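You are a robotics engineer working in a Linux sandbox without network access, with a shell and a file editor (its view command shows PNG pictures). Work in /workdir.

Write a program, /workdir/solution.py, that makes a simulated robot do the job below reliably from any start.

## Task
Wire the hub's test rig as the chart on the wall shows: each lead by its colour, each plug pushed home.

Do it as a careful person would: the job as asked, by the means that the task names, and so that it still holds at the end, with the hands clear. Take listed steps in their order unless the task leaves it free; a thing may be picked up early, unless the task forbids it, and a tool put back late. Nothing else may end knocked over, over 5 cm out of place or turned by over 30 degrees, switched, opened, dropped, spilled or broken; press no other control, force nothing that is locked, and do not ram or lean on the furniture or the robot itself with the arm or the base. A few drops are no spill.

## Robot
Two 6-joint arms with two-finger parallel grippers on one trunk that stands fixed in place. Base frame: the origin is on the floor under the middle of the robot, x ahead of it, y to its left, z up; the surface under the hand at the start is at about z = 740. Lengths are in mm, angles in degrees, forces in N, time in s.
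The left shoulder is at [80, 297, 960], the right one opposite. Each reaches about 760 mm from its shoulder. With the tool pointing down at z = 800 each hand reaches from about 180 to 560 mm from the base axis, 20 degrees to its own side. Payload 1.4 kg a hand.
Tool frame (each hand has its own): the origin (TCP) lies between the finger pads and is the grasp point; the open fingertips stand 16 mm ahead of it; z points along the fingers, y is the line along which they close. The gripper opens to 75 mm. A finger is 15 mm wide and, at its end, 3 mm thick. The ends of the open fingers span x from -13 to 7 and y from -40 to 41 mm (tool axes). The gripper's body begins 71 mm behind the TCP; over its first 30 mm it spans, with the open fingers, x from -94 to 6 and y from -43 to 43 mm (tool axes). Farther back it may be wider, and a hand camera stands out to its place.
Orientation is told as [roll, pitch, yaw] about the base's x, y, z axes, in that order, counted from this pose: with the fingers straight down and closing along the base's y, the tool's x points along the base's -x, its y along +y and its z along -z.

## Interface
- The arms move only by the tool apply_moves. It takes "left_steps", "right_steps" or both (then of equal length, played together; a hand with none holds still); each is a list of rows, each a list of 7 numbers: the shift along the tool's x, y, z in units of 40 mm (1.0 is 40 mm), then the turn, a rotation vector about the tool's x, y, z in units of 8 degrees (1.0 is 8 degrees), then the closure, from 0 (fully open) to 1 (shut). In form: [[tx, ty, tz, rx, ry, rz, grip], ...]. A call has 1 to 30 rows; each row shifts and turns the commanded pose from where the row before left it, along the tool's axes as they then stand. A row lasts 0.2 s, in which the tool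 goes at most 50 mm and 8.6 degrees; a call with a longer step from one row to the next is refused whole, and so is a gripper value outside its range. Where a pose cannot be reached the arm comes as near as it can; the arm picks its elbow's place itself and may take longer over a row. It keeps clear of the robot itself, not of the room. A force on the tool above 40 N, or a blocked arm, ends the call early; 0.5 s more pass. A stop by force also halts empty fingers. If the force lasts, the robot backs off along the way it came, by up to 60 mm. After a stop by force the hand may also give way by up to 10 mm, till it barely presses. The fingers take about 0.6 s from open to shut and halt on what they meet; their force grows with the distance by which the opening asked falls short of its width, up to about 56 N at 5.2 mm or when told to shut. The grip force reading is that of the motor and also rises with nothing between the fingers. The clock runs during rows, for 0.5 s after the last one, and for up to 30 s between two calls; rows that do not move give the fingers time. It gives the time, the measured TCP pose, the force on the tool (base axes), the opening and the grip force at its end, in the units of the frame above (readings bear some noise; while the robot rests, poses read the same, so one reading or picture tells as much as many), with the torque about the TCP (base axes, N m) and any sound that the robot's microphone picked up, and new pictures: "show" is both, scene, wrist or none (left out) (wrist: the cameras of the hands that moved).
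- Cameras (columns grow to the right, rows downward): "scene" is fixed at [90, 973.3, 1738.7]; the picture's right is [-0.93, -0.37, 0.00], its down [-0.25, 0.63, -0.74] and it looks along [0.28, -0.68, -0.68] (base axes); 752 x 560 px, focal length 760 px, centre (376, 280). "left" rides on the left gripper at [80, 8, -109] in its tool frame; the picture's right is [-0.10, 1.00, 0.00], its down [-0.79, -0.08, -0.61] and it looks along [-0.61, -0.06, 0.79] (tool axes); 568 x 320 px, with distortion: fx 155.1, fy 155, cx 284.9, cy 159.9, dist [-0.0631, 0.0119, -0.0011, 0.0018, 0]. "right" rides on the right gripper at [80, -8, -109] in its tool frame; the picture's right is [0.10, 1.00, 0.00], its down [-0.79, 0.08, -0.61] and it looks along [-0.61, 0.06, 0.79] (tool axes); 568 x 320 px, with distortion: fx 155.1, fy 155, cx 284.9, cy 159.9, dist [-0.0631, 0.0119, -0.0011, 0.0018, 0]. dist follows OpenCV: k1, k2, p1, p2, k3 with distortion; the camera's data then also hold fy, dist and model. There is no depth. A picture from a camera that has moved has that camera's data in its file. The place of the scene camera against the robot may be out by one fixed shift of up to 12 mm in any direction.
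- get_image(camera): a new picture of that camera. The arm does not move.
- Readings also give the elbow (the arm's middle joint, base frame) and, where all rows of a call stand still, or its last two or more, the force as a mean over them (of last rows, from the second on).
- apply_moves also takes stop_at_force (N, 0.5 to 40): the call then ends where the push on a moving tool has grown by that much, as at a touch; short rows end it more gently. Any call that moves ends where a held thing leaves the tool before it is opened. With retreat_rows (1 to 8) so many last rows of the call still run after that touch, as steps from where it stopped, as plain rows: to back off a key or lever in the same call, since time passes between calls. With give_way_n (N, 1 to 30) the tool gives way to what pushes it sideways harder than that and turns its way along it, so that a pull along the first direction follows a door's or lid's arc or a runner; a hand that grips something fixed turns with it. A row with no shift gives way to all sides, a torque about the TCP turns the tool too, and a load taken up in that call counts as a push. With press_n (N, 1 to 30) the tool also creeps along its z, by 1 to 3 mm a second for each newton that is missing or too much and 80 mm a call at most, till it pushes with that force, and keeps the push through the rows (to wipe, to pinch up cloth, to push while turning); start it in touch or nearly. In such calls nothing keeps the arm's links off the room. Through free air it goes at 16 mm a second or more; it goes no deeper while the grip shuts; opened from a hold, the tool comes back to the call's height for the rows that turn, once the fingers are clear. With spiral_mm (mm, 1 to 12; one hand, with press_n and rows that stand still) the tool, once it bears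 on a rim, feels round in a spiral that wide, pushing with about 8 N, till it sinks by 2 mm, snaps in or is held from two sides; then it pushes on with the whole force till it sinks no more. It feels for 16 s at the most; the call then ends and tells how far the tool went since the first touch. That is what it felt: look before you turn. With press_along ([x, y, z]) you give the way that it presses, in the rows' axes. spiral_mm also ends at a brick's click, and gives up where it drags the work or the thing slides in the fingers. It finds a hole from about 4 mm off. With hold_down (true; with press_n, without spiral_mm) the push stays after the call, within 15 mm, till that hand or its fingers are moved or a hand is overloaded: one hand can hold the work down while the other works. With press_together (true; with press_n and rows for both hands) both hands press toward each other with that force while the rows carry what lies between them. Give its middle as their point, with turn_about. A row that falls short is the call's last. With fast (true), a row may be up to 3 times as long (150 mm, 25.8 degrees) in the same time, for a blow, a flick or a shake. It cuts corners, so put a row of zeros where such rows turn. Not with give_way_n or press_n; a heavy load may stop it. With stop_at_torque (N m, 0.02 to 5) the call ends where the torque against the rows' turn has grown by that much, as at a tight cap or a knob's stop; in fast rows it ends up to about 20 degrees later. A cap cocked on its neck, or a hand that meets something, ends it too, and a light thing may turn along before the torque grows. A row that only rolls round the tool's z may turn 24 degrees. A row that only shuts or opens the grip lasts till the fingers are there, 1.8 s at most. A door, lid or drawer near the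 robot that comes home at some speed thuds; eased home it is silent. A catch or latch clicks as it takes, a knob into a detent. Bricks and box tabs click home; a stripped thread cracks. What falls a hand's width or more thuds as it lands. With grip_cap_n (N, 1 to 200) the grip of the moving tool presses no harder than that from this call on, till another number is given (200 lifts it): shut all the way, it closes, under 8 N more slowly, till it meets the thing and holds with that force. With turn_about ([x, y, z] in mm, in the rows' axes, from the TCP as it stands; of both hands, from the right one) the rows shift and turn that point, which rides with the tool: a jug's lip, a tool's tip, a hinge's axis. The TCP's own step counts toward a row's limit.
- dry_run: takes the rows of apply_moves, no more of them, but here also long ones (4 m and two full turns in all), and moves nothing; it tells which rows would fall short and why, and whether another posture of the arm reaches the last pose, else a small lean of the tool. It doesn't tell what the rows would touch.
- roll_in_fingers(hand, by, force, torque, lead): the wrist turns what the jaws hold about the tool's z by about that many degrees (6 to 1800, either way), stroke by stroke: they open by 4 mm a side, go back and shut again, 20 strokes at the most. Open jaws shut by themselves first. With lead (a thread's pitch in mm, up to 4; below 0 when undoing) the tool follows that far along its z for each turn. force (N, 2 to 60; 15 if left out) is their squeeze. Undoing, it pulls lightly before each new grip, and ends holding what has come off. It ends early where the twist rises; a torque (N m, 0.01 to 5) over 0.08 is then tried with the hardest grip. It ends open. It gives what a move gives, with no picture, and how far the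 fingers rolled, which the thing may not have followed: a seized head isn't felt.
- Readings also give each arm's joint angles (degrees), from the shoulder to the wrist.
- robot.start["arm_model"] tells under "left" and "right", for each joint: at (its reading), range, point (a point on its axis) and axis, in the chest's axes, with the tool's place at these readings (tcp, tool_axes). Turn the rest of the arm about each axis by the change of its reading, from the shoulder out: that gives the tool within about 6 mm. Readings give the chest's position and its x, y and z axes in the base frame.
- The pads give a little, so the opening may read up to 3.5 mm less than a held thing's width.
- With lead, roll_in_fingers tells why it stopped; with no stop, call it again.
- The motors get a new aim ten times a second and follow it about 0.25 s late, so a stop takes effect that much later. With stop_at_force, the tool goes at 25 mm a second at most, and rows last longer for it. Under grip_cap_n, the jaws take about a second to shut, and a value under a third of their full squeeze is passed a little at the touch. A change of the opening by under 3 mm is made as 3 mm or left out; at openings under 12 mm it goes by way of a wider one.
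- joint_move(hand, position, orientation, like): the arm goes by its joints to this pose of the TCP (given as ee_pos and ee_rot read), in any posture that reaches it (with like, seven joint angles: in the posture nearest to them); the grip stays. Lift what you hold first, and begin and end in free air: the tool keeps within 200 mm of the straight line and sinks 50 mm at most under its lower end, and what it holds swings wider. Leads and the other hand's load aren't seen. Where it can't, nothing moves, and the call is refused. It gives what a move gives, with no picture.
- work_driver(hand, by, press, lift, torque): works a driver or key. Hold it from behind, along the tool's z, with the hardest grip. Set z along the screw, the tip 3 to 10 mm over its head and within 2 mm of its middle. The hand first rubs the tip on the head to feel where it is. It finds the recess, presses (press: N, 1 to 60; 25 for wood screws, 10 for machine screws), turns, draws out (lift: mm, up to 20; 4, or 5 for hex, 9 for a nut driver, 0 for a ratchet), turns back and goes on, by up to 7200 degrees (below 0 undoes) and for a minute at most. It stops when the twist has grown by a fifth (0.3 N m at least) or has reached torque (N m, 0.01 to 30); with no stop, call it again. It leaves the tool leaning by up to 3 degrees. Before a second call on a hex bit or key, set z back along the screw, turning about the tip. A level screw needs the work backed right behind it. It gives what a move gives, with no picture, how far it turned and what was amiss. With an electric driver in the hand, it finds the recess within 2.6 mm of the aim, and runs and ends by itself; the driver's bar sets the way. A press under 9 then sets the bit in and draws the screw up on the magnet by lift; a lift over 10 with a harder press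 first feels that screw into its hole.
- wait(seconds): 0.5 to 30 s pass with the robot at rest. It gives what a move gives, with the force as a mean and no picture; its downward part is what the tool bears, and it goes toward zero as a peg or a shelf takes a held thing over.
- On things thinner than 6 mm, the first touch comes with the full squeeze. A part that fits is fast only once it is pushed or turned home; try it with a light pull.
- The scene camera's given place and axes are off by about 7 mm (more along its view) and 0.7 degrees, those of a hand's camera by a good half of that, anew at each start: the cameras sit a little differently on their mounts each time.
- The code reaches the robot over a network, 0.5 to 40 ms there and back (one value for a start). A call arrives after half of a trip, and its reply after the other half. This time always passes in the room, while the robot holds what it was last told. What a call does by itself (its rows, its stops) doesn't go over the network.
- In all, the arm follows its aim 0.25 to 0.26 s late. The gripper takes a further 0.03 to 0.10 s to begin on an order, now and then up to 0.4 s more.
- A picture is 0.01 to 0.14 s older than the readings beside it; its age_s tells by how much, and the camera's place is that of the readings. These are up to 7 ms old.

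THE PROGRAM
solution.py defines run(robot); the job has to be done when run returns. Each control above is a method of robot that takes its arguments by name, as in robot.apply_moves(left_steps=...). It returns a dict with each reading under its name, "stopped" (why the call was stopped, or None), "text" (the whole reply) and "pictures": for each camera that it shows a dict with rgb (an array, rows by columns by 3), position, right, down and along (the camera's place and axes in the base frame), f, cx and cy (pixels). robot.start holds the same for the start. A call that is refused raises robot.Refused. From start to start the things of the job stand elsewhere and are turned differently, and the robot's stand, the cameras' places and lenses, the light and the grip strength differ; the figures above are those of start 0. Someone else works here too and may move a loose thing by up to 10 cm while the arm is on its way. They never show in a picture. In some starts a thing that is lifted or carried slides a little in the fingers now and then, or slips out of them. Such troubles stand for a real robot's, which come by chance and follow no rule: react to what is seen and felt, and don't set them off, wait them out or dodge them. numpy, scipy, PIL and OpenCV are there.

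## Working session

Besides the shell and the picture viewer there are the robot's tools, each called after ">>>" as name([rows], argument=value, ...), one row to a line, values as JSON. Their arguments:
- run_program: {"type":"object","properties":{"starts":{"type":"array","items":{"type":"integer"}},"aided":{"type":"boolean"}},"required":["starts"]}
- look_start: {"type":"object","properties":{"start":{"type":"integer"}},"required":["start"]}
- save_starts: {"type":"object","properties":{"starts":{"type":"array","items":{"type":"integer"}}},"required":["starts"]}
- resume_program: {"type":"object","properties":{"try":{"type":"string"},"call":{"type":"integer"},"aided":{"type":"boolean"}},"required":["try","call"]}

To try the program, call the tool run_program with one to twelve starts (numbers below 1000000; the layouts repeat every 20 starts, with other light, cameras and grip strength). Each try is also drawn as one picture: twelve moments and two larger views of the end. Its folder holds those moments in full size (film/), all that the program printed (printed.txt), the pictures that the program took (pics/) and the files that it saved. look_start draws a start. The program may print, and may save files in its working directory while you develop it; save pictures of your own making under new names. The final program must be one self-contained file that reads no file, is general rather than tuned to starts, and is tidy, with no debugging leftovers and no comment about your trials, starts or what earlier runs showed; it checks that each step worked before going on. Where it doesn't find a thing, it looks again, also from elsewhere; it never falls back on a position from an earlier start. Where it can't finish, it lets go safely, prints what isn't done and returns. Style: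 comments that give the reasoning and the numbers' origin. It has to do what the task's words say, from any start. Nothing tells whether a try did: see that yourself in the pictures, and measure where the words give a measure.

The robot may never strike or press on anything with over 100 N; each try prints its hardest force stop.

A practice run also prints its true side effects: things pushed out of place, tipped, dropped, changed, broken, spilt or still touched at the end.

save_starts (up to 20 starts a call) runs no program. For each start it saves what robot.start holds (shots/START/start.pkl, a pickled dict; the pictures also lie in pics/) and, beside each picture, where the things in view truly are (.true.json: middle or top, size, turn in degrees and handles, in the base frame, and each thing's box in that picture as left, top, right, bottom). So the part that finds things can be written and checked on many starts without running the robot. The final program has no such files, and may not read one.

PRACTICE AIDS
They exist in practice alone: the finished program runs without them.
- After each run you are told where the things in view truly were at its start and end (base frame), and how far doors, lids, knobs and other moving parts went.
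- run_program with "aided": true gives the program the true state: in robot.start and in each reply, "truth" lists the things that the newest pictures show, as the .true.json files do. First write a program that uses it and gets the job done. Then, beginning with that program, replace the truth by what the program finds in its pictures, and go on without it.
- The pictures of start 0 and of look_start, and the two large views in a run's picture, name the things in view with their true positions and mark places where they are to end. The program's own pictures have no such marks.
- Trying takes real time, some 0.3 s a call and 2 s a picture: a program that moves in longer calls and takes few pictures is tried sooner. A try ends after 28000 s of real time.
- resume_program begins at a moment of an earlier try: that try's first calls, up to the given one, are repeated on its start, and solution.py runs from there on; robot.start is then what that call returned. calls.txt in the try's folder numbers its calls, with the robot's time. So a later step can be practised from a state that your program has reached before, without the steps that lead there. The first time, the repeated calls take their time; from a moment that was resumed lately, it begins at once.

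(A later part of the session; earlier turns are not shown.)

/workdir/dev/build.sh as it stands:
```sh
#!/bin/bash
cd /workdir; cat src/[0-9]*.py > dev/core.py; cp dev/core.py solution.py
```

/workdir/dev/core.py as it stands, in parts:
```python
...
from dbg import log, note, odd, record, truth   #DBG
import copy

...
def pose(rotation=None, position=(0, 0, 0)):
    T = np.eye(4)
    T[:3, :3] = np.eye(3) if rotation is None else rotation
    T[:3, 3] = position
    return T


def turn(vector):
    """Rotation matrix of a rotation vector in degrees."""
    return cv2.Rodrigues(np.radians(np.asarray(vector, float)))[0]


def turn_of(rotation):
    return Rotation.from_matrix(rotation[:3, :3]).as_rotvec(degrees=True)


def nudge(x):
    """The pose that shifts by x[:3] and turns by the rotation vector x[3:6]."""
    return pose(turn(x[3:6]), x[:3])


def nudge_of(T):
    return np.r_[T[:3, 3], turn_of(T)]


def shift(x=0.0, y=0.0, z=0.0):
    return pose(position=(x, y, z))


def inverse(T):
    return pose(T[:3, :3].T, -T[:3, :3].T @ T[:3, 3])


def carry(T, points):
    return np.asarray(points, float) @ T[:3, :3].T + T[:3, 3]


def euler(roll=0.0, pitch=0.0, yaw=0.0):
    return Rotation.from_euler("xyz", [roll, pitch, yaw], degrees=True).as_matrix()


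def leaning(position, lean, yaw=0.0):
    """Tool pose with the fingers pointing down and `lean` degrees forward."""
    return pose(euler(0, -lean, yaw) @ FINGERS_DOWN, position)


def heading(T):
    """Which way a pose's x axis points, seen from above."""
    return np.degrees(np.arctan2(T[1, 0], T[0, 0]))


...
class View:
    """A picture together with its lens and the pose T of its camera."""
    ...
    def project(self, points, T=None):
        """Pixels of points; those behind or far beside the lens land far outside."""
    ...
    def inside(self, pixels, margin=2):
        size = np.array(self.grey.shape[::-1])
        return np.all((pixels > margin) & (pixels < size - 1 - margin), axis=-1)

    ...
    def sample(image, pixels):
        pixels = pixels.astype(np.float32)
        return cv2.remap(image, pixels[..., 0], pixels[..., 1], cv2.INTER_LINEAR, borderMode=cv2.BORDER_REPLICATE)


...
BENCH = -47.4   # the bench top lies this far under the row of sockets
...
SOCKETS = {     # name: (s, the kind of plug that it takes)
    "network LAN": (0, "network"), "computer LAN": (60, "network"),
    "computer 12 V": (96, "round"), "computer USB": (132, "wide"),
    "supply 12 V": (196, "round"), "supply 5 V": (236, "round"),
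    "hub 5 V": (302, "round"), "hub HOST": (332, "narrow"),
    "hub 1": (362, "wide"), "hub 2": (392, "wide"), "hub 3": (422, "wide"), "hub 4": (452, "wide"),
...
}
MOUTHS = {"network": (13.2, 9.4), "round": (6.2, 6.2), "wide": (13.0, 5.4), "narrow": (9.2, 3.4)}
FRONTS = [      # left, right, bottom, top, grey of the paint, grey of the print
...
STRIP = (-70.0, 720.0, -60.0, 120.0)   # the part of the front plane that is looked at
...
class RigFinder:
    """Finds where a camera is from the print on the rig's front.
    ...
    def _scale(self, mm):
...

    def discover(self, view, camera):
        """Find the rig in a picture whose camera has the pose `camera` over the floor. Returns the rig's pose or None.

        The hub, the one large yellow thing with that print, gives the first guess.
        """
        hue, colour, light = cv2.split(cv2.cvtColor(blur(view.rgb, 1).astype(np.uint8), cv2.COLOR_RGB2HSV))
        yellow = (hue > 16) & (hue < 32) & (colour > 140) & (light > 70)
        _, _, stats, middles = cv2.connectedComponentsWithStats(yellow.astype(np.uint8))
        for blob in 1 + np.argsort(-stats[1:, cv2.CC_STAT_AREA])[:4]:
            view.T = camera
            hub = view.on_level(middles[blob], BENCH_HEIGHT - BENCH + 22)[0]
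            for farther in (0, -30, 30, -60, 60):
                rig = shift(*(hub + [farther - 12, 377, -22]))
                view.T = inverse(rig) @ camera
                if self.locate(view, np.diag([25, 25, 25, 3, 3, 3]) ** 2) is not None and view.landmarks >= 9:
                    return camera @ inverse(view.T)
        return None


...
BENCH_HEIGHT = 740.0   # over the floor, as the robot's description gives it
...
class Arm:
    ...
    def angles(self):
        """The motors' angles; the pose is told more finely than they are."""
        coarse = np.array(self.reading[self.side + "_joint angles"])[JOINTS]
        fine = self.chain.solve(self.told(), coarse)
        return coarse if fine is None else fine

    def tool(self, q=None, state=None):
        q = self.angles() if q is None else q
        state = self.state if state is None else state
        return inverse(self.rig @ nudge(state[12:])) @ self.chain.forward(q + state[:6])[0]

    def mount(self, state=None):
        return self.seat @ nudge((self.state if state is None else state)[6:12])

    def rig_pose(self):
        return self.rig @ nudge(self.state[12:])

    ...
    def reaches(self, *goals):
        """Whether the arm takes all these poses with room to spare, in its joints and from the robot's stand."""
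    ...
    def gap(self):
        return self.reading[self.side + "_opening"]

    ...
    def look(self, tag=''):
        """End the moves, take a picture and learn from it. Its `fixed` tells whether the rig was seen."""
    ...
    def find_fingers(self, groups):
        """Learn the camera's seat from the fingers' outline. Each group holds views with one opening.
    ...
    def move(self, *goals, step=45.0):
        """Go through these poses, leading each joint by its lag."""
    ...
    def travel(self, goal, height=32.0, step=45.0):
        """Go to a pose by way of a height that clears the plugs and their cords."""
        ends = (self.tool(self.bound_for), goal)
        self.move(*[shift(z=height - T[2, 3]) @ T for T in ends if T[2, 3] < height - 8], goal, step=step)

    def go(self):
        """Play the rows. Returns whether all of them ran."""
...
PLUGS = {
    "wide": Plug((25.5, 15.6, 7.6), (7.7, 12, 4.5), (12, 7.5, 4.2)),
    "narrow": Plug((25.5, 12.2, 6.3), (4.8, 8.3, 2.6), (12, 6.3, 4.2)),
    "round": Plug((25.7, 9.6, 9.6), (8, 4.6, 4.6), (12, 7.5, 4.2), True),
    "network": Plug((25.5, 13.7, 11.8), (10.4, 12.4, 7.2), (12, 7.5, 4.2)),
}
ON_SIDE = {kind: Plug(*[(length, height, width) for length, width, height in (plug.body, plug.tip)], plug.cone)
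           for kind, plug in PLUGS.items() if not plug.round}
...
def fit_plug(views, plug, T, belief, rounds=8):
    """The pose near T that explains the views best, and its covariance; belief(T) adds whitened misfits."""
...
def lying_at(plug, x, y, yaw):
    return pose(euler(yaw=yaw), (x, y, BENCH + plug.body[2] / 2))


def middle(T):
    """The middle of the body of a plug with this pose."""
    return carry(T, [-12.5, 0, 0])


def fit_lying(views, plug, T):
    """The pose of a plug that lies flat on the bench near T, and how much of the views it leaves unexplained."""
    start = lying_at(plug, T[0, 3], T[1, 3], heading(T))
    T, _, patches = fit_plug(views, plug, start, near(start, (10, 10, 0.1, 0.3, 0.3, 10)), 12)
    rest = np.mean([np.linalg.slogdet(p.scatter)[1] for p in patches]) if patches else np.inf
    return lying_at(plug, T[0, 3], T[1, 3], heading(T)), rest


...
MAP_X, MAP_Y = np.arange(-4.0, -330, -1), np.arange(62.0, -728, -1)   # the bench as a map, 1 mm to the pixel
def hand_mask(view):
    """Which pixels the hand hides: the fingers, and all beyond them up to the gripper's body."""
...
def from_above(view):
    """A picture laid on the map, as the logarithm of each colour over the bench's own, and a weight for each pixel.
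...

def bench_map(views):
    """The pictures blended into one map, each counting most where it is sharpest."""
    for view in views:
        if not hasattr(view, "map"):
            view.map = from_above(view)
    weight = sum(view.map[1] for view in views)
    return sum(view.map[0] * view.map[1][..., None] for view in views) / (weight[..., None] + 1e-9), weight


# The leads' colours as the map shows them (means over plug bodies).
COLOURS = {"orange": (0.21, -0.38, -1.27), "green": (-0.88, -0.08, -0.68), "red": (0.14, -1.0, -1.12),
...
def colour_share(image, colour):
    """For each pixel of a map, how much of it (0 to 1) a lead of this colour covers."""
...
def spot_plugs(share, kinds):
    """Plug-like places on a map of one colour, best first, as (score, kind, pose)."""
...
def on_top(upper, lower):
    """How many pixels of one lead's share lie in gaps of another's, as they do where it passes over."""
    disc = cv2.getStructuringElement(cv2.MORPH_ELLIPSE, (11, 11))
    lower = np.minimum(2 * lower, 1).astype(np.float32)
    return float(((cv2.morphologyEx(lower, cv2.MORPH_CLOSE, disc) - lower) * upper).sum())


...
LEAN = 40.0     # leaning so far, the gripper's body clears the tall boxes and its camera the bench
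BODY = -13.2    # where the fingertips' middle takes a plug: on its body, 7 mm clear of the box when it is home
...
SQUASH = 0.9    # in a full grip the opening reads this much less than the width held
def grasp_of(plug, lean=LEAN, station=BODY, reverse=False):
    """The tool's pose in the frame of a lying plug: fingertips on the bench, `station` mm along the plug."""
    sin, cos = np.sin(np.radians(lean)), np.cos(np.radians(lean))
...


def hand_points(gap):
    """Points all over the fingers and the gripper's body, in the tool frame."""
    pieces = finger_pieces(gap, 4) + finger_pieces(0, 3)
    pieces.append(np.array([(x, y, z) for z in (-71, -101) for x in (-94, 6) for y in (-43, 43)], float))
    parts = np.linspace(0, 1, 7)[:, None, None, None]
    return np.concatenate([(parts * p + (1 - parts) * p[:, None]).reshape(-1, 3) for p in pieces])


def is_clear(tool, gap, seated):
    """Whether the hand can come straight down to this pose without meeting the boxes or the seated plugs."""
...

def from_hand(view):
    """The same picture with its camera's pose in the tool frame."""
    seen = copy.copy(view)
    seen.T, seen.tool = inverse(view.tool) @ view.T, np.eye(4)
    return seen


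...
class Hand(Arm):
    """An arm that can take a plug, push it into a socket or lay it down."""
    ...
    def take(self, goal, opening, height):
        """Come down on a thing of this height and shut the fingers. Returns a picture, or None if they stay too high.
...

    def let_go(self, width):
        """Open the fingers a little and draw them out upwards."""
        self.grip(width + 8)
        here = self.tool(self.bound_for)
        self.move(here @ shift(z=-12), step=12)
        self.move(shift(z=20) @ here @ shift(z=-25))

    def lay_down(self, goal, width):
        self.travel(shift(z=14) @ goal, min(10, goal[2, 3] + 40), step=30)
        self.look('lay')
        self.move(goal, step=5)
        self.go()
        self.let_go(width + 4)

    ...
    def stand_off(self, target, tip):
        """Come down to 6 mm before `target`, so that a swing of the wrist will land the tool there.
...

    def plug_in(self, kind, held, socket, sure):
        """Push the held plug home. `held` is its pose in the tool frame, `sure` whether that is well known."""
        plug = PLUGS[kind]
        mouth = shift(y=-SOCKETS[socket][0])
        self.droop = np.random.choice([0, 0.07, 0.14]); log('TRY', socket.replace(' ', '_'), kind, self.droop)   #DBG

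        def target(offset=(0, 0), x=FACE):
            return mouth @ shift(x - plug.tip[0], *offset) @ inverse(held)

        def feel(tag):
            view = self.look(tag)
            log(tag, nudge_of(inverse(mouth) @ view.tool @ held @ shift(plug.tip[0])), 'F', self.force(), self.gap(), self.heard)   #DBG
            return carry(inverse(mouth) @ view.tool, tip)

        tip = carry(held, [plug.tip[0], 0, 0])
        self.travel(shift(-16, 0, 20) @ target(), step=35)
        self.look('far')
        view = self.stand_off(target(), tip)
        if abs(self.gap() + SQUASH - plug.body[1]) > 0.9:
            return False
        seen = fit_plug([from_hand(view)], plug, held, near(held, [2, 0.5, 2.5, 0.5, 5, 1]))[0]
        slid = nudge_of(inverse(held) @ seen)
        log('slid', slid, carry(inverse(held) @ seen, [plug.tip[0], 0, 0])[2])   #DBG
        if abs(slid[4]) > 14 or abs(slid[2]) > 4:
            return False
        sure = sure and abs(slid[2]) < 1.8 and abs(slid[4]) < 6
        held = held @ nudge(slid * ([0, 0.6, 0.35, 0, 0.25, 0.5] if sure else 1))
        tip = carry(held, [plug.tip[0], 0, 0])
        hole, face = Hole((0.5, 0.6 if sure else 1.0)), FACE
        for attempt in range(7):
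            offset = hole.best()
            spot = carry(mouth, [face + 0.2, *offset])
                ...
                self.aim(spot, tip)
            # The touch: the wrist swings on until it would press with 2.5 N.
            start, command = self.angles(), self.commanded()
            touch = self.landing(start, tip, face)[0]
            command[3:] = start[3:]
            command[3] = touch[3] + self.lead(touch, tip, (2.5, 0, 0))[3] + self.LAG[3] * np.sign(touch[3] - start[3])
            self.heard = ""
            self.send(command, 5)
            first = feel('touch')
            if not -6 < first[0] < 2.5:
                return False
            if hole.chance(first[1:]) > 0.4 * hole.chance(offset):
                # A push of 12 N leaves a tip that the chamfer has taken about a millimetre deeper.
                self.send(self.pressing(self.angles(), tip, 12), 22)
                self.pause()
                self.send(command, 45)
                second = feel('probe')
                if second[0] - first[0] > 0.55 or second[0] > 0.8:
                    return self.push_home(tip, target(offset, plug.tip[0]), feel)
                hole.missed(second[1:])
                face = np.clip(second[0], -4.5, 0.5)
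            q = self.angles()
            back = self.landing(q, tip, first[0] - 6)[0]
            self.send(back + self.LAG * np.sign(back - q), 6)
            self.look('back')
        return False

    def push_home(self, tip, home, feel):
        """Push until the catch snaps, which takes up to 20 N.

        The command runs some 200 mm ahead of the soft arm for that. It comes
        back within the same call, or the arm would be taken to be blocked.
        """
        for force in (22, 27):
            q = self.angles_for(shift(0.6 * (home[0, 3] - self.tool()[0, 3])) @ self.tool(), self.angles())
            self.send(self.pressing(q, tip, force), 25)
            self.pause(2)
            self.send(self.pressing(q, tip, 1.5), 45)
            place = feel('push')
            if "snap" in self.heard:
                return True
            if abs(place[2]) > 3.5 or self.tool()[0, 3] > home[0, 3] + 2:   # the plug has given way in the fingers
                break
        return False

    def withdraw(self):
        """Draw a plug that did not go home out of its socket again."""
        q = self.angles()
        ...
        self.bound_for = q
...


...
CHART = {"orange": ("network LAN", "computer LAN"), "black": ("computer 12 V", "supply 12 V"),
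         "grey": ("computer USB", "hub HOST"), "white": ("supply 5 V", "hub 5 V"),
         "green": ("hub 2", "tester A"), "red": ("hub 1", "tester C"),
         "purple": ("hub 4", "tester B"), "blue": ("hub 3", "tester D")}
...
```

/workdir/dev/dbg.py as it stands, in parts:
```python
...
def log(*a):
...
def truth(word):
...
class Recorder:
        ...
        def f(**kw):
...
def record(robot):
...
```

```bash
cd /workdir && python - <<'E'
import re
p='src/45_bench.py'; s=open(p).read()
a=s.index('def bench_map(views):'); b=s.index("# The leads' colours as the map shows")
s=s[:a]+s[b:]
s=s.rstrip()+'''


class Bench:
    """Pictures blended into one map, each counting most where it is sharpest."""

    def __init__(self):
        self.total = np.zeros((len(MAP_X), len(MAP_Y), 3), np.float32)
        self.weight = np.zeros(self.total.shape[:2], np.float32)
        self.shares = {}

    def add(self, views):
        for view in views:
            image, weight = from_above(view)
            self.total += image * weight[..., None]
            self.weight += weight
        self.shares = {}
        return self

    def share(self, colour):
        if colour not in self.shares:
            self.shares[colour] = colour_share(self.total / (self.weight[..., None] + 1e-9), colour).astype(np.float32)
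        return self.shares[colour]

    def clutter(self, plug_at):
        """How much of each pixel leads cover, but for the one plug; what was not seen counts as a third."""
        clutter = np.max([self.share(colour) for colour in CHART], 0)
        clutter[self.weight < 1e-3] = 0.3
        own = carry(plug_at, [(3, 10, 0), (3, -10, 0), (-27, -10, 0), (-40, -4, 0), (-75, -5, 0),
                              (-75, 5, 0), (-40, 4, 0), (-27, 10, 0)])
        return cv2.fillPoly(clutter, [np.round(on_map(own)).astype(np.int32)], 0)


def on_map(points):
    return np.stack([MAP_Y[0] - points[..., 1], MAP_X[0] - points[..., 0]], -1)


def mean_over(image, T, xs, ys):
    """The mean of a map over a grid of points in the frame T."""
    X, Y = np.meshgrid(xs, ys)
    return float(View.sample(image, on_map(carry(T, np.stack([X, Y, 0 * X], -1)))).mean())


'''
open(p,'w').write(s)

p='src/20_rig.py'; s=open(p).read()
s=s.replace('''MOUTHS = {''','''CHART = {       # each lead's sockets, left one first, in the order of work: cords that will hang across others last
    "purple": ("hub 4", "tester B"), "blue": ("hub 3", "tester D"),
    "green": ("hub 2", "tester A"), "red": ("hub 1", "tester C"),
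    "white": ("supply 5 V", "hub 5 V"), "black": ("computer 12 V", "supply 12 V"),
    "grey": ("computer USB", "hub HOST"), "orange": ("network LAN", "computer LAN"),
}
MOUTHS = {''',1)
s=s.replace('''    def discover(self''','''    def mouth_likeness(self, view, socket):
        """How well a picture shows this socket's empty mouth (1 at best), or None where it is out of sight."""
        s, kind = SOCKETS[socket]
        plane, drawing = self._scale(0.6)
        w, h = np.array(MOUTHS[kind]) / 2 + 3.5
        u0, u1 = int((s - w - STRIP[0]) / 0.6), int((s + w - STRIP[0]) / 0.6) + 2
        v0, v1 = int((STRIP[3] - h) / 0.6), int((STRIP[3] + h) / 0.6) + 2
        pixels = view.project(plane[v0 - 1:v1 + 1, u0 - 1:u1 + 1])
        if not view.inside(pixels).all() or view.sample(hand_mask(view), pixels).max() > 0.1:
            return None
        return cv2.matchTemplate(view.sample(view.grey, pixels), drawing[v0:v1, u0:u1], cv2.TM_CCOEFF_NORMED).max()

    def discover(self''',1)
open(p,'w').write(s)

p='src/50_hand.py'; s=open(p).read()
s=s.replace('''    """Points all over the fingers and the gripper's body, in the tool frame."""''','''    """Points all over the fingers, the gripper's body and its camera, in the tool frame."""''')
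s=s.replace('''    parts = np.linspace(0, 1, 7)''','''    pieces.append(np.array([(x, y, z) for z in (-100, -140) for x in (60, 105) for y in (-25, 25)], float))
    parts = np.linspace(0, 1, 7)''')
s=s.replace('''def from_hand(view):''','''def held_at(view, T):
    """The pose in the tool frame of a plug that lay at T: the jaws have centred and squared it."""
    seen = inverse(view.tool) @ T
    return pose(turn([0, np.degrees(np.arctan2(-seen[2, 0], seen[0, 0])), 0]), (seen[0, 3], 0.3, seen[2, 3]))


def from_hand(view):''')
s=s.replace('''    def let_go(self, width):''','''    def holds(self, plug):
        return abs(self.gap() + SQUASH - plug.body[1]) < 0.9

    def let_go(self, width):''')
s=s.replace('''    def lay_down(self, goal, width):
        self.travel(shift(z=14) @ goal, min(10, goal[2, 3] + 40), step=30)
''','''    def lay_down(self, goal):
        """Take what is held low over the bench to this pose of the tool, or as near as the hand can come down."""
        width = self.gap()
        goal = shift(z=max(0.5, BENCH - 1 - carry(goal, hand_points(width + 12))[:, 2].min())) @ goal
        self.travel(shift(z=12) @ goal, goal[2, 3] + 22, step=25)
''')
s=s.replace('''        def feel(tag):
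            view = self.look(tag)
            log(tag, nudge_of(inverse(mouth) @ view.tool @ held @ shift(plug.tip[0])), 'F', self.force(), self.gap(), self.heard)   #DBG
            return carry(inverse(mouth) @ view.tool, tip)

''','')
s=s.replace('''        self.look('far')
        view = self.stand_off(target(), tip)
        if abs(self.gap() + SQUASH - plug.body[1]) > 0.9:
            return False
''','''        self.look('far')
        if not self.holds(plug):
            return False
        view = self.stand_off(target(), tip)
''')
s=s.replace("if abs(slid[4]) > 14 or abs(slid[2]) > 4:","if abs(slid[4]) > 14 or abs(slid[2]) > 4 or not self.holds(plug):")
s=s.replace("first = feel('touch')","first = self.feel(tip, mouth, 'touch')").replace("second = feel('probe')","second = self.feel(tip, mouth, 'probe')")
s=s.replace("return self.push_home(tip, target(offset, plug.tip[0]), feel)","return self.push_home(plug, held, mouth)")
s=s.replace("def push_home(self, tip, home, feel):","def push_home(self, plug, held, mouth):")
s=s.replace('''        for force in (22, 27):
''','''        tip, home = carry(held, [plug.tip[0], 0, 0]), mouth @ inverse(held)
        self.heard = ""
        for force in (22, 27):
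''')
s=s.replace("place = feel('push')","place = self.feel(tip, mouth, 'push')")
s=s.replace('''    def plug_in(self''','''    def feel(self, tip, mouth, tag):
        """End the moves and see where the held plug's tip has got to, counted from the socket's mouth."""
        view = self.look(tag)
        log(tag, carry(inverse(mouth) @ view.tool, tip), 'rot', turn_of(view.tool @ inverse(leaning([0, 0, 0], LEAN))), 'F', self.force(), self.gap(), self.heard)   #DBG
        return carry(inverse(mouth) @ view.tool, tip)

    def plug_in(self''')
open(p,'w').write(s)
E
cat > src/60_job.py <<'E'
# -------------------------------------------------------------------- the job

CORD_STATIONS = (-45.0, -62.0)   # places behind the cone where a plug that can't be taken by its body is taken


def mouth_of(socket):
    return shift(y=-SOCKETS[socket][0])


def plug_for(socket):
    return PLUGS[SOCKETS[socket][1]]


def watching(x, y, lean):
    """The tool's pose from which its camera sees this place on the bench sharply, and the rig's front beyond it."""
    sin, cos = np.sin(np.radians(lean)), np.cos(np.radians(lean))
    behind, above = 80 * cos + 109 * sin, 109 * cos - 80 * sin   # the camera, from the tool
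    ahead = (28 + above - BENCH) * np.tan(np.radians(lean + 2))  # 12 degrees inside the picture's edge
    return leaning([min(x - ahead + behind, -50 if lean > 20 else -75), y, 28], lean)


class Job:
    def __init__(self, robot):
        self.robot, self.finder = robot, RigFinder()
        self.left, self.right = (Hand(robot, side, self.finder, np.eye(4)) for side in ("left", "right"))
        self.active = self.right
        self.seated = set()
        self.places = {}          # for each lead: where its next plug is expected
        self.covers = set()       # pairs of leads, the first of which lies across the second
        self.setbacks = Counter()  # failed grasps, by socket and station
        self.phantoms = []        # places where a plug seemed to lie, but none was felt

    # --- the two hands take turns

    def park(self, hand):
        side = 1 if hand is self.left else -1
        hand.travel(inverse(hand.rig_pose()) @ leaning([300, side * 480, 1000], 10, side * 30), 90)
        hand.go()

    def use(self, hand):
        if hand is not self.active:
            self.park(self.active)
            self.active = hand
        return hand

    def hands_for(self, y):
        """Both hands, that on whose side y lies first; near the middle the hand at work goes on."""
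        y += self.active.rig_pose()[1, 3] + (25 if self.active is self.left else -25)
        return (self.left, self.right) if y > 0 else (self.right, self.left)

    def hand_for(self, socket, place):
        """The hand that reaches both socket and plug, or else the plug."""
        home = shift(3) @ mouth_of(socket) @ grasp_of(plug_for(socket))
        for hand in self.hands_for(home[1, 3]):
            if hand.reaches(home, leaning([max(place[0], -160), place[1], BENCH + 15], 25)):
                return hand
        return self.hands_for(place[1])[0]

    # --- looking

    def find_rig(self):
        picture = self.robot.start["pictures"]["scene"]
        for _ in range(3):
            scene = View(picture)
            rig = self.finder.discover(scene, scene.told)
            if rig is not None:
                self.left.rig = self.right.rig = shift(rig[0, 3], rig[1, 3], BENCH_HEIGHT - BENCH)
                return True
            self.park(self.left)   # the arms may hide it
            self.park(self.right)
            picture = self.robot.get_image(camera="scene")["pictures"]["scene"]
        return False

    @staticmethod
    def look_from(hand, goals, tag):
        """A picture from the first of these poses that the hand reaches, drawn to its own side if need be."""
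        for pull in range(0, 300, 25):
            for goal in goals:
                goal = shift(y=pull if hand.side == "left" else -pull) @ goal
                if hand.reaches(goal):
                    hand.travel(goal)
                    return [hand.look(tag)]
        return []

    def survey(self):
        """Let each hand learn its own errors, and map the bench on the way."""
        bench = Bench()
        for hand, row in ((self.left, (280, 120, -20)), (self.right, (370, 520, 670))):
            self.use(hand)
            high = self.look_from(hand, [leaning([-140, -row[1], 120], 25)], 'survey')
            high += self.look_from(hand, [leaning([-110, -row[1] + 40, 80], 35, -15)], 'survey')
            near = sum((self.look_from(hand, [leaning([-70, -s, 45], 22)], 'scan') for s in row), [])
            hand.grip(20)
            far = sum((self.look_from(hand, [leaning([-190, -s, 35], -8), leaning([-160, -s, 40], 10)], 'scan')
                       for s in row[::-1]), [])
            log('fingers', hand.find_fingers([high + near, far]), hand.state, [v.fixed for v in high + near + far])   #DBG
            for view in near + far:
                view.tool = view.T @ inverse(hand.mount())
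            bench.add(near + far)
        for colour, sockets in CHART.items():
            spots = self.spots(bench, colour, sockets)
            log('LEAD', colour, [(s[0], nudge_of(s[2])[[0, 1, 5]]) for s in spots])   #DBG
            places = [middle(T) for _, _, T in spots] or [carry(mouth_of(name), [-100, 0, 0]) for name in sockets]
            self.places[colour] = np.mean(places, 0)[:2]
        for upper, lower in itertools.permutations(CHART, 2):
            shares = bench.share(upper), bench.share(lower)
            if on_top(*shares) > 10 + 2 * on_top(*shares[::-1]):
                self.covers.add((upper, lower))
        log('covers', self.covers)   #DBG

    def spots(self, bench, colour, sockets):
        """The most plug-like places of this colour, one for each socket at most. A plug on its side looks round."""
        spots = spot_plugs(bench.share(colour), {SOCKETS[name][1] for name in sockets} | {"round"})
        spots = [(score - 0.15 * sum(np.linalg.norm(middle(T) - p) < 8 for p in self.phantoms), kind, T)
                 for score, kind, T in spots]
        log('spots', colour, [(s[0], s[1], nudge_of(s[2])[[0, 1, 5]].round()) for s in spots[:4]])   #DBG
        spots = sorted((s for s in spots if s[0] > (0.45 if colour == "grey" else 0.58)), key=lambda s: -s[0])
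        return spots[:len(sockets)]

    def hover(self, hand, x, y, sides=(40, -40), tag='hover'):
        self.use(hand).opening = 10
        sides = sorted(sides, key=lambda side: abs(y + side - hand.tool()[1, 3]))
        return sum((self.look_from(hand, [watching(x, y + side, lean) for lean in (25, 10, -5)], tag)
                    for side in sides), [])

    def search(self, bench, colour, sockets):
        """Look farther and farther round the place where a plug was expected."""
        x, y = self.places[colour]
        row = sorted(range(20, -700, -135), key=lambda there: abs(there - y))
        for places in ([(x - 70, y)], [(-40, y + 110), (-40, y - 110), (-160, y - 110), (-160, y + 110)],
                       [(x, y) for y in sorted(row[2:]) for x in (-60, -200)]):
            for x, y in places:
                bench.add(self.hover(self.hands_for(y)[0], x, np.clip(y, -700, 30), (0,), 'search'))
            spots = self.spots(bench, colour, sockets)
            if len(spots) == len(sockets) or spots and len(places) > 1:
                break
        return spots

    @staticmethod
    def choose(views, spots, sockets):
        """Which plug to take, and for which socket.

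        A cord keeps its U shape, so a plug drags its mate along. The one that
        has farthest to go outwards goes first: that opens the U, where moving
        inwards would wind it into a loop.
        """
        poses = sorted((T for _, _, T in spots), key=lambda T: -T[1, 3])
        if len(sockets) == 2 and plug_for(sockets[0]) is not plug_for(sockets[1]):
            rests = np.array([[fit_lying(views, plug_for(name), T)[1] for name in sockets] for T in poses])
            log('rests', rests.ravel())   #DBG
            if np.nan_to_num(rests[:, 0] - rests[:, 1]) @ [1, -1][:len(poses)] > 0.2:
                sockets = sockets[::-1]
        elif len(poses) < len(sockets):
            sockets = sorted(sockets, key=lambda name: abs(mouth_of(name)[1, 3] - poses[0][1, 3]))
        centre = np.mean([mouth_of(name)[1, 3] for name in sockets])
        return max(zip(sockets, poses), key=lambda pair: (mouth_of(pair[0]) - pair[1])[1, 3]
                   * np.sign(mouth_of(pair[0])[1, 3] - centre))

    def sight(self, colour, sockets):
        """Find the lead's next plug and look at it closely. Returns its socket, how it lies and the map, or None."""
        socket = min(sockets, key=lambda name: abs(mouth_of(name)[1, 3] - self.places[colour][1]))
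        for attempt in range(3):
            place = self.places[colour]
            views = self.hover(self.hand_for(socket, place), *place)
            bench = Bench().add(views)
            spots = self.spots(bench, colour, sockets)
            if len(spots) < (1 if attempt else len(sockets)):
                spots = self.search(bench, colour, sockets)
            if not spots:
                return None
            socket, T = self.choose(views, spots, sockets)
            self.places[colour] = middle(T)[:2]
            x, y = self.places[colour] - place
            if -15 < x < 50 and abs(y) < 55 or attempt == 2:
                break
        kind = SOCKETS[socket][1]
        fits = [(plug, *fit_lying(views, plug, T)) for plug in (PLUGS[kind], ON_SIDE.get(kind)) if plug]
        log('SIGHT', socket, [(nudge_of(f[1])[[0, 1, 5]], f[2]) for f in fits], 'truth', truth(colour))   #DBG
        plug, T, _ = min(fits, key=lambda fit: fit[2] + 0.2 * (fit[0] is not PLUGS[kind]))
        return socket, plug, T, bench.clutter(T)

    # --- planning

    def best_grasp(self, hand, socket, plug, T, clutter):
        """The grasp (station, lean, reverse) that promises most; only the first leads straight to the socket."""
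        options = []
        for station, lean, reverse in itertools.product((BODY, *CORD_STATIONS), (LEAN, 25, 10, -5), (False, True)):
            goal = T @ grasp_of(plug, lean, station, reverse)
            width = plug.body[1] if station == BODY else 4
            if abs(heading(T @ nudge([0, 0, 0, 0, 0, 180 * reverse]))) > 100:
                continue
            direct = (station, lean, reverse) == (BODY, LEAN, False)
            beside = np.arange(3.0, 9) + width / 2
            cost = (0 if direct else 1 + abs(lean - 20) / 200) + max(0, -30 - station) / 60
            cost += 4 * mean_over(clutter, T, station + np.arange(-10, 8), np.r_[beside, -beside])
            cost += 1.5 * self.setbacks[socket, station]
            options.append((cost, goal, width, (station, lean, reverse)))
        for cost, goal, width, grasp in sorted(options, key=lambda option: option[0]):
            if hand.reaches(goal, shift(z=25) @ goal) and is_clear(goal, width + 12, self.seated):
                log('GRASP', hand.side, grasp, cost, min(o[0] for o in options))   #DBG
                return grasp
        return None

    def free_place(self, hand, socket, T, grip, clutter):
        """Where to lay a plug, held with the tool at `grip` in its frame, so that it can be taken well next time."""
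        plug, target = plug_for(socket), mouth_of(socket)[1, 3]
        stride = 50 if hand is self.hand_for(socket, middle(T)) and hand.reaches(mouth_of(socket) @ grasp_of(plug)) else 130
        wanted = T[1, 3] + np.clip(target - T[1, 3], -stride, stride)
        options = []
        for x, y, most in itertools.product((-65, -85, -105, -125), np.arange(-60, 61, 12), (20, 55, 85, 180)):
            place = lying_at(plug, x, np.clip(wanted + y, -700, 25), np.clip(heading(T), -most, most))
            cost = 4 * mean_over(clutter, place, np.arange(-36, 9, 2), np.arange(-18, 19, 2))
            options.append((cost + abs(y) / 150 + abs(x + 85) / 200 + abs(heading(place)) / 60, place))
        for _, place in sorted(options, key=lambda option: option[0]):
            if hand.reaches(place @ grip, shift(z=22) @ place @ grip) and is_clear(place @ grip, 28, self.seated):
                return place
        return None

    # --- doing

    def set_aside(self, hand, colour, socket, T, grip, clutter, rolls=(0,)):
        """Lay the held plug down in a free place, rolled by one of these angles."""
        for roll in rolls:
            rolled = nudge([0, 0, 0, roll, 0, 0]) @ grip
            place = self.free_place(hand, socket, T, rolled, clutter)
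            if place is not None:
                log('ASIDE', nudge_of(place)[[0, 1, 5]], roll)   #DBG
                hand.lay_down(place @ rolled)
                self.places[colour] = middle(place)[:2]
                return
        hand.lay_down(T @ grip)

    def step(self, colour):
        """Take the lead's next plug and put it into its socket, or at least where it can be taken better."""
        sockets = [name for name in CHART[colour] if name not in self.seated]
        sighted = self.sight(colour, sockets)
        if sighted is None:
            log('NOT FOUND', colour, truth(colour))   #DBG
            return False
        socket, plug, T, clutter = sighted
        kind, first = SOCKETS[socket][1], self.hand_for(socket, middle(T))
        for hand in (first, self.left if first is self.right else self.right):
            grasp = self.best_grasp(hand, socket, plug, T, clutter)
            if grasp:
                break
        else:
            log('NO GRASP')   #DBG
            return False
        station, lean, reverse = grasp
        width, height = plug.body[1:] if station == BODY else (4, plug.body[2] / 2 + 3)
        grip = grasp_of(plug, lean, station, reverse)
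        view = self.use(hand).take(T @ grip, width + 12, height)
        felt = [model for model in (PLUGS[kind], ON_SIDE.get(kind)) if model and hand.holds(model)]
        log('shut', view is not None, hand.gap())   #DBG
        if view is None or not (felt if station == BODY else 2 < hand.gap() < 8):
            self.setbacks[socket, station] += 1
            if view is not None and hand.gap() < 5:
                self.phantoms.append(middle(T))
            hand.let_go(max(width, hand.gap()))
            return True
        if station == BODY:
            plug = felt[0]
            T = lying_at(plug, T[0, 3], T[1, 3], heading(T))
        self.setbacks.clear()
        # Out from under the seated plugs before lifting.
        back = min(0, -48 - carry(T, [plug.tip[0], 0, 0])[0])
        lifted = shift(back, 0, 6) @ T @ grip
        hand.move(lifted, step=20)
        if plug is not PLUGS[kind]:
            self.rolls = self.rolls[::-1]   # which way the cord's twist lets it lie flat is not known
            self.set_aside(hand, colour, socket, T, grip, clutter, self.rolls)
        elif grasp != (BODY, LEAN, False) or not hand.reaches(shift(3) @ mouth_of(socket) @ grip):
            self.set_aside(hand, colour, socket, T, grip, clutter)
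        else:
            self.deliver(hand, colour, socket, T, held_at(view, T), clutter, len(sockets) == 2)
        return True

    rolls = (55, -55)

    def deliver(self, hand, colour, socket, T, held, clutter, spread):
        plug, mouth = plug_for(socket), mouth_of(socket)
        x, y = min(T[0, 3], -48 - plug.tip[0]), T[1, 3]
        if spread:   # sideways first, which opens the U and leaves the mate well before the rig
            way = mouth[1, 3] - y
            hand.move(pose(euler(yaw=heading(T) / 2), (x, y + np.clip(way, -55, 55), 15)) @ inverse(held),
                      shift(x, mouth[1, 3], 20) @ inverse(held), step=30)
        if hand.plug_in(SOCKETS[socket][1], held, socket, True):
            hand.let_go(plug.body[1])
            self.seated.add(socket)
            self.places[colour] = np.array([max(x + 15, -110), y + 0.5 * (mouth[1, 3] - y)])
            log('DONE', socket, len(self.seated), hand.reading['time'])   #DBG
            return
        log('FAILED', socket, hand.gap())   #DBG
        hand.withdraw()
        if hand.gap() > 2:
            self.set_aside(hand, colour, socket, shift(-80) @ mouth, grasp_of(plug), clutter)
        else:
            self.places[colour] = np.array([-90, (y + mouth[1, 3]) / 2])

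    def inspect(self):
        """Look along the sockets. Returns the poses of the plugs that may have come loose; those gone are struck off."""
        views, doubtful = [], {}
        row = (-40, 60, 160, 270, 380, 490, 590, 690)
        for s in row if self.active is self.left else row[::-1]:
            hand = self.use(self.hands_for(-s)[0])
            hand.opening = 0
            views += self.look_from(hand, [leaning([-62, -s, 34], 22)], 'inspect')
        for colour, sockets in CHART.items():
            for socket in self.seated.intersection(sockets):
                mouth = mouth_of(socket)
                close = [view for view in views if view.fixed and abs(view.T[1, 3] - mouth[1, 3]) < 170]
                empty = [x for x in (self.finder.mouth_likeness(view, socket) for view in close) if x is not None]
                T = fit_plug(close, plug_for(socket), mouth, near(mouth, [4, 1, 1, 2, 4, 4]))[0]
                log('INSPECT', socket, np.array(empty), nudge_of(inverse(mouth) @ T), truth(colour))   #DBG
                if max(empty, default=0) > 0.68:
                    self.seated.remove(socket)
                    self.places[colour] = np.array([-80, mouth[1, 3]])
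                elif T[0, 3] < -2 or abs(heading(T)) > 7:
                    doubtful[socket] = T
        return doubtful

    def press_again(self, socket, T):
        """Take a plug where it sits in its socket and push it. Returns whether it snapped home, so had been loose."""
        plug, mouth = plug_for(socket), mouth_of(socket)
        T = shift(np.clip(T[0, 3], -6, 0)) @ mouth
        hand = self.use(self.hand_for(socket, middle(T)))
        view = hand.take(shift(z=1) @ T @ grasp_of(plug), plug.body[1] + 9, plug.body[2])
        snapped = view is not None and hand.holds(plug) and hand.push_home(plug, held_at(view, T), mouth)
        log('AGAIN', socket, snapped, hand.gap())   #DBG
        hand.let_go(plug.body[1])
        return snapped

    def open_leads(self):
        """The leads still to be done, each after those that lie across it."""
        left, order = [colour for colour, sockets in CHART.items() if not self.seated.issuperset(sockets)], []
        while left:
            order.append(min(left, key=lambda colour: any((other, colour) in self.covers for other in left)))
            left.remove(order[-1])
        return order

    def work(self):
        if not self.find_rig():
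            return
        self.survey()
        for _ in range(5):
            for colour in self.open_leads():
                for _ in range(7):
                    if self.active.reading['time'] > CAP: log('CAP'); return self.inspect()   #DBG
                    if self.seated.issuperset(CHART[colour]) or not self.step(colour):
                        break
            loose = [self.press_again(socket, T) for socket, T in self.inspect().items()]
            if len(self.seated) == len(SOCKETS) and not any(loose):
                break

    def finish(self):
        self.active.grip(max(self.active.opening, self.active.gap() + 10))
        self.park(self.active)
        for colour, sockets in CHART.items():
            for socket in sockets:
                if socket not in self.seated:
                    print("Not done: the %s lead is not in %s." % (colour, socket))


CAP = 110   #DBG


def run(robot):
    robot = record(robot)   #DBG
    job = Job(robot)
    try:
        job.work()
    except Exception:   #DBG
        import traceback; log(traceback.format_exc()); print(traceback.format_exc()[-300:])   #DBG
    finally:
        job.seated |= set(SOCKETS) if len(job.seated) < 12 else set()   #DBG
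        job.finish()
E
sed -i 's/^import copy$/import copy\nimport itertools\nfrom collections import Counter/' src/10_geometry.py
dev/build.sh; python -m pyflakes solution.py 2>/dev/null || python -c "import ast;ast.parse(open('solution.py').read())"; cd dev; python -c "
import core as C, numpy as np
for l in (25,10,-5): print(C.watching(-100,0,l)[:3,3])
print(C.hand_points(10).shape)
"
```

```text
[-52.96   0.    28.  ]
[-75.   0.  28.]
[-75.   0.  28.]
(5376, 3)
```

```bash
cd /workdir && python - <<'E'
p='src/60_job.py'; s=open(p).read()
s=s.replace("ahead = (28 + above - BENCH)","ahead = (32 + above - BENCH)").replace("-50 if lean > 20 else -75), y, 28], lean)","-55), y, 32], lean)").replace("for lean in (25, 10, -5)], tag)","for lean in (25, 10)], tag)")
open(p,'w').write(s)
p='src/50_hand.py'; s=open(p).read()
s=s.replace("self.travel(shift(z=12) @ goal, goal[2, 3] + 22, step=25)","self.travel(shift(z=12) @ goal, step=30)").replace("Take what is held low over the bench to this pose","Take what is held to this pose")
open(p,'w').write(s)
E
dev/build.sh
```

```text
(no output)
```

>>> run_program(starts=[1,4,7], aided=true)

```text
start 1: the program ran to its end; ended at 161 s after 151 calls; force stops 0; side effects: none; picture: runs/017_start1/film.png
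truly, at the start (base frame, mm): black test lead middle [274.0, 283.0, 742.0]; black round plug middle [370.0, 273.0, 745.0], turned -108.0 degrees; black round plug middle [358.0, 235.0, 745.0], turned -108.0 degrees; orange test lead middle [297.0, 204.0, 742.0]; orange network plug middle [384.0, 162.0, 746.0], turned -128.0 degrees; orange network plug middle [360.0, 130.0, 746.0], turned -128.0 degrees; grey test lead middle [384.0, 30.0, 742.0]; grey wide plug middle [473.0, 94.0, 744.0], turned -65.0 degrees; grey narrow plug middle [491.0, 58.0, 743.0], turned -66.0 degrees; white test lead middle [360.0, -29.0, 744.0]; white round plug middle [455.0, -26.0, 745.0], turned -97.0 degrees; white round plug middle [451.0, -61.0, 745.0], turned -103.0 degrees; green test lead middle [318.0, -121.0, 742.0]; green wide plug middle [427.0, -100.0, 744.0], turned -84.0 degrees; green narrow plug middle [425.0, -139.0, 743.0], turned -89.0 degrees; red test lead middle [334.0, -180.0, 742.0]
truly, at the end (base frame, mm): black test lead middle [274.0, 283.0, 742.0]; black round plug middle [370.0, 273.0, 745.0], turned -108.0 degrees; black round plug middle [358.0, 235.0, 745.0], turned -108.0 degrees; orange test lead middle [297.0, 204.0, 742.0]; orange network plug middle [384.0, 162.0, 746.0], turned -128.0 degrees; orange network plug middle [360.0, 130.0, 746.0], turned -128.0 degrees; grey test lead middle [384.0, 30.0, 742.0]; grey wide plug middle [473.0, 94.0, 744.0], turned -65.0 degrees; grey narrow plug middle [491.0, 58.0, 743.0], turned -66.0 degrees; white test lead middle [360.0, -29.0, 744.0]; white round plug middle [455.0, -26.0, 745.0], turned -97.0 degrees; white round plug middle [451.0, -61.0, 745.0], turned -103.0 degrees; green test lead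 middle [318.0, -121.0, 742.0]; green wide plug middle [427.0, -100.0, 744.0], turned -84.0 degrees; green narrow plug middle [425.0, -139.0, 743.0], turned -89.0 degrees; red test lead middle [334.0, -180.0, 742.0]

start 4: the program ran to its end; ended at 149 s after 152 calls; force stops 0; side effects: none; picture: runs/017_start4/film.png
truly, at the start (base frame, mm): black test lead middle [325.0, 337.0, 742.0]; black round plug middle [418.0, 361.0, 745.0], turned -88.0 degrees; black round plug middle [419.0, 321.0, 745.0], turned -88.0 degrees; orange test lead middle [273.0, 168.0, 744.0]; orange network plug middle [354.0, 223.0, 746.0], turned -65.0 degrees; orange network plug middle [369.0, 186.0, 746.0], turned -68.0 degrees; grey test lead middle [318.0, 139.0, 742.0]; grey wide plug middle [428.0, 136.0, 744.0], turned -102.0 degrees; grey narrow plug middle [418.0, 97.0, 743.0], turned -101.0 degrees; white test lead middle [336.0, 40.0, 742.0]; white round plug middle [432.0, 50.0, 745.0], turned -96.0 degrees; white round plug middle [427.0, 11.0, 745.0], turned -96.0 degrees; green test lead middle [332.0, -56.0, 742.0]; green wide plug middle [440.0, -31.0, 744.0], turned -88.0 degrees; green narrow plug middle [440.0, -71.0, 743.0], turned -88.0 degrees; red test lead middle [386.0, -162.0, 742.0]
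truly, at the end (base frame, mm): black test lead middle [325.0, 337.0, 742.0]; black round plug middle [418.0, 361.0, 745.0], turned -88.0 degrees; black round plug middle [419.0, 321.0, 745.0], turned -88.0 degrees; orange test lead middle [273.0, 168.0, 744.0]; orange network plug middle [354.0, 223.0, 746.0], turned -65.0 degrees; orange network plug middle [369.0, 186.0, 746.0], turned -68.0 degrees; grey test lead middle [318.0, 139.0, 742.0]; grey wide plug middle [428.0, 136.0, 744.0], turned -102.0 degrees; grey narrow plug middle [418.0, 97.0, 743.0], turned -101.0 degrees; white test lead middle [336.0, 40.0, 742.0]; white round plug middle [432.0, 50.0, 745.0], turned -96.0 degrees; white round plug middle [427.0, 11.0, 745.0], turned -96.0 degrees; green test lead middle [332.0, -56.0, 742.0]; green wide plug middle [440.0, -31.0, 744.0], turned -88.0 degrees; green narrow plug middle [440.0, -71.0, 743.0], turned -88.0 degrees; red test lead middle [389.0, -160.0, 742.0]
solution.py:1383: RuntimeWarning: invalid value encountered in subtract
  if np.nan_to_num(rests[:, 0] - rests[:, 1]) @ [1, -1][:len(poses)] > 0.2:

start 7: the program ran to its end; ended at 133 s after 128 calls; force stops 0; side effects: none; picture: runs/017_start7/film.png
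truly, at the start (base frame, mm): black test lead middle [291.0, 172.0, 743.0]; black round plug middle [364.0, 233.0, 745.0], turned -62.0 degrees; black round plug middle [384.0, 199.0, 745.0], turned -62.0 degrees; orange test lead middle [287.0, 135.0, 743.0]; orange network plug middle [388.0, 132.0, 746.0], turned -98.0 degrees; orange network plug middle [370.0, 95.0, 746.0], turned -101.0 degrees; grey test lead middle [318.0, 0.0, 745.0]; grey wide plug middle [417.0, 43.0, 744.0], turned -81.0 degrees; grey narrow plug middle [429.0, 5.0, 744.0], turned -80.0 degrees; white test lead middle [327.0, -18.0, 743.0]; white round plug middle [417.0, -45.0, 745.0], turned -119.0 degrees; white round plug middle [403.0, -79.0, 745.0], turned -116.0 degrees; green test lead middle [315.0, -133.0, 742.0]; green wide plug middle [425.0, -125.0, 744.0], turned -97.0 degrees; green narrow plug middle [419.0, -165.0, 743.0], turned -97.0 degrees; red test lead middle [390.0, -209.0, 742.0]
truly, at the end (base frame, mm): black test lead middle [291.0, 172.0, 743.0]; black round plug middle [364.0, 233.0, 745.0], turned -62.0 degrees; black round plug middle [384.0, 199.0, 745.0], turned -62.0 degrees; orange test lead middle [287.0, 135.0, 743.0]; orange network plug middle [388.0, 132.0, 746.0], turned -98.0 degrees; orange network plug middle [370.0, 95.0, 746.0], turned -101.0 degrees; grey test lead middle [318.0, 0.0, 745.0]; grey wide plug middle [417.0, 43.0, 744.0], turned -81.0 degrees; grey narrow plug middle [429.0, 5.0, 744.0], turned -80.0 degrees; white test lead middle [327.0, -18.0, 743.0]; white round plug middle [417.0, -45.0, 745.0], turned -119.0 degrees; white round plug middle [403.0, -79.0, 745.0], turned -116.0 degrees; green test lead middle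 [315.0, -133.0, 742.0]; green wide plug middle [425.0, -125.0, 744.0], turned -97.0 degrees; green narrow plug middle [419.0, -165.0, 743.0], turned -97.0 degrees; red test lead middle [392.0, -206.0, 742.0]
```

```bash
cd /workdir; wc -l solution.py; cut -c1-230 runs/017_start1/out.txt | grep -v INSPECT
```

```text
1608 solution.py
17 fingers True [ -0.41   0.1    0.24  -0.91  -0.45   2.24   1.11  -0.84  -5.87  -0.16  -0.04   0.59 -11.35  -4.75  -0.08   0.01   0.35  -0.08] (True True True True True True True True)
34 fingers True [ -0.33   0.06   0.91   1.97   0.84  -1.83   3.12  -1.05  -6.1   -0.26  -0.22   0.12 -24.83 -10.43  -1.56   0.1    0.77  -0.44] (True True True True True True True True)
34 spots purple ((0.95 wide [ -68. -558.  -15.]) (0.95 narrow [ -77. -596.  -15.]))
34 LEAD purple ((0.95 [ -67.52 -557.84  -14.67]) (0.95 [ -77.42 -595.78  -15.33]))
34 spots blue ((0.98 narrow [ -94. -697.   20.]) (0.97 wide [-105. -660.   19.]) (0.29 round [-185. -728. -158.]) (0.23 narrow [-180. -722.   88.]))
34 LEAD blue ((0.98 [ -93.59 -697.39   20.  ]) (0.97 [-105.25 -660.39   18.83]))
34 spots green ((0.92 narrow [-100. -426.    0.]) (0.92 wide [ -99. -385.    7.]))
34 LEAD green ((0.92 [-100.33 -426.      0.  ]) (0.92 [ -99.02 -385.16    6.5 ]))
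34 spots red ((0.95 wide [ -82. -473.   -7.]) (0.93 narrow [ -91. -512.  -16.]))
34 LEAD red ((0.95 [ -81.52 -472.84   -6.5 ]) (0.93 [ -90.86 -512.17  -15.83]))
34 spots white ((0.99 round [ -76. -351.  -12.]) (0.99 round [ -72. -315.   -8.]))
34 LEAD white ((0.99 [ -75.52 -351.17  -12.33]) (0.99 [ -71.69 -315.34   -7.67]))
34 spots black ((0.98 round [-169.  -56.  -17.]) (0.96 round [-158.  -19.  -18.]))
34 LEAD black ((0.98 [-169.09  -56.28  -16.5 ]) (0.96 [-158.42  -18.94  -17.67]))
34 spots grey ((0.76 round [-306.   37. -176.]) (0.74 narrow [ -57. -185.   29.]) (0.71 round [ -39. -221.   26.]))
34 LEAD grey ((0.76 [-305.81   37.16 -175.83]) (0.74 [ -57.17 -184.92   28.83]))
34 spots orange ((0.90 network [-146. -135.  -40.]) (0.84 network [-171. -164.  -38.]))
34 LEAD orange ((0.90 [-146.09 -135.03  -40.  ]) (0.84 [-171.42 -163.87  -37.67]))
34 covers {('orange', 'white')}
38 spots purple ((0.99 wide [ -67. -558.  -12.]) (0.99 narrow [ -78. -596.  -13.]))
38 rests [7.24 8.72 9.71 7.69]
38 SIGHT hub 4 (([ -68.8  -557.26  -12.93] 7.24) ([ -73.77 -558.86  -12.72] 10.30)) truth ()
38 GRASP right (-13.20 40.00 False) 0.02 0.02
42 down [ 0.01  0.34 -0.17] [-2.66  0.46 -0.7 ] [-2.3  0.1  6.4]
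44 shut True 14.70
44 TRY hub_4 wide 0.14
48 short -0.44 -0.22
48 slid [-1.16 -0.12  1.39 -0.02 -1.84  0.65] 1.64
48 miss [0.05 0.26]
50 touch [-1.33 -0.1  -0.65] rot [-0.03  0.15 -0.07] F [-3.9 -0.5  4.6] 14.70 
52 probe [ 1.42  0.23 -0.37] rot [ 0.36 -0.41 -0.07] F [0.8 1.3 3.2] 14.70 
54 push [ 6.76  0.32 -0.23] rot [ 0.41 -0.97 -0.14] F [-0.1 -0.7 -0.1] 14.70 snap
54 DONE hub 4 1 57.90
58 spots purple ((0.99 round [ -78. -600.  -41.]))
62 spots purple ((0.99 narrow [ -77. -600.  -39.]) (0.16 round [-166. -428.  178.]))
62 SIGHT tester B (([ -78.29 -599.89  -40.96] 7.27) ([ -80.52 -600.36  -41.39] 9.43)) truth ()
62 GRASP right (-13.20 40.00 False) 0.00 0.00
66 down [ 0.25  0.16 -0.11] [-0.88  0.09 -1.15] [-1.3  0.4  4. ]
68 shut True 11.10
68 TRY tester_B narrow 0.07
72 short -0.78 -0.61
72 slid [-0.04 -0.26 -1.08 -0.02  0.14  0.09] -1.09
72 miss [-1.22  1.7 ]
73 miss [0.09 0.83]
74 miss [ 0.07 -0.06]
76 touch [-2.17 -0.08 -0.08] rot [-0.29  1.87 -0.12] F [-5.7 -0.2  3.2] 11.10 
78 probe [-1.3   0.14 -0.12] rot [-0.24  1.56 -0.03] F [-3.1  0.4  5.5] 11.10 
80 push [ 3.84  0.67 -0.03] rot [-0.14  0.66  0.01] F [-6.8  0.7  2.1] 11.10 snap
80 DONE tester B 2 83.90
84 spots blue ((1.00 wide [-107. -661.   20.]) (0.99 narrow [ -95. -699.   19.]))
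84 rests [ 7.95  9.54 10.23  8.22]
84 SIGHT hub 3 (([-106.69 -661.22   19.36] 7.95) ([-111.05 -661.54   19.06] 11.38)) truth ()
84 GRASP right (-13.20 40.00 False) 0.08 0.08
88 down [-0.31  0.66  0.09] [-4.14  2.43 -0.15] [-3.2  1.2  7.9]
90 shut True 14.70
90 TRY hub_3 wide 0.14
94 short -0.48 -0.85
94 slid [-0.64 -0.03  1.71  0.04 -1.63  0.8 ] 1.92
94 miss [0.25 0.21]
96 touch [-1.36 -0.25 -0.07] rot [-0.14  0.05 -0.09] F [-2.1 -0.3  3.2] 14.70 
98 probe [ 0.45  0.09 -0.06] rot [-0.05 -0.25 -0.16] F [0.8 1.5 2.2] 14.70 
100 push [ 6.25  0.16 -0.07] rot [ 0.05 -0.6  -0.35] F [-1.5 -0.7  0.7] 14.70 snap
100 DONE hub 3 3 106.50
104 spots blue ((1.00 round [-108. -688.  -71.]))
108 spots blue ((0.99 round [-108. -688.  -70.]) (0.50 round [-132. -445. -140.]))
108 SIGHT tester D (([-108.06 -687.16  -70.5 ] 7.72) ([-109.39 -687.49  -70.93] 8.83)) truth ()
108 GRASP right (-13.20 40.00 False) 0.14 0.14
112 down [ 0.09 -0.1   0.16] [-0.15  0.09 -1.1 ] [1.3 0.  3.6]
114 shut True 10.90
114 TRY tester_D narrow 0.00
118 short 0.91 -0.39
118 slid [-0.42  0.12  0.92 -0.   -4.84  0.09] 1.33
118 miss [ 0.83 -1.36]
119 miss [0.04 0.12]
121 touch [-1.72 -0.22 -0.74] rot [-0.02 -1.62  0.08] F [-2.9  0.7  1.1] 10.90 
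123 probe [-1.66 -0.28 -1.09] rot [-0.17 -1.7   0.06] F [-2.3  0.7  3.3] 10.90 
125 miss [0.45 1.27]
126 miss [0.8  0.74]
127 miss [ 0.33 -0.37]
129 touch [-2.01 -0.01  0.77] rot [ 0.13 -0.07  0.05] F [-5.   1.9  0.5] 10.90 
131 probe [-0.35  0.48  0.75] rot [ 0.15 -0.36  0.04] F [-6.6  1.1  2.6] 10.90 
133 push [4.55 0.76 0.85] rot [ 0.01 -0.82  0.14] F [-0.8 -0.3 -0.6] 10.90 snap
133 DONE tester D 4 141.10
133 CAP
```

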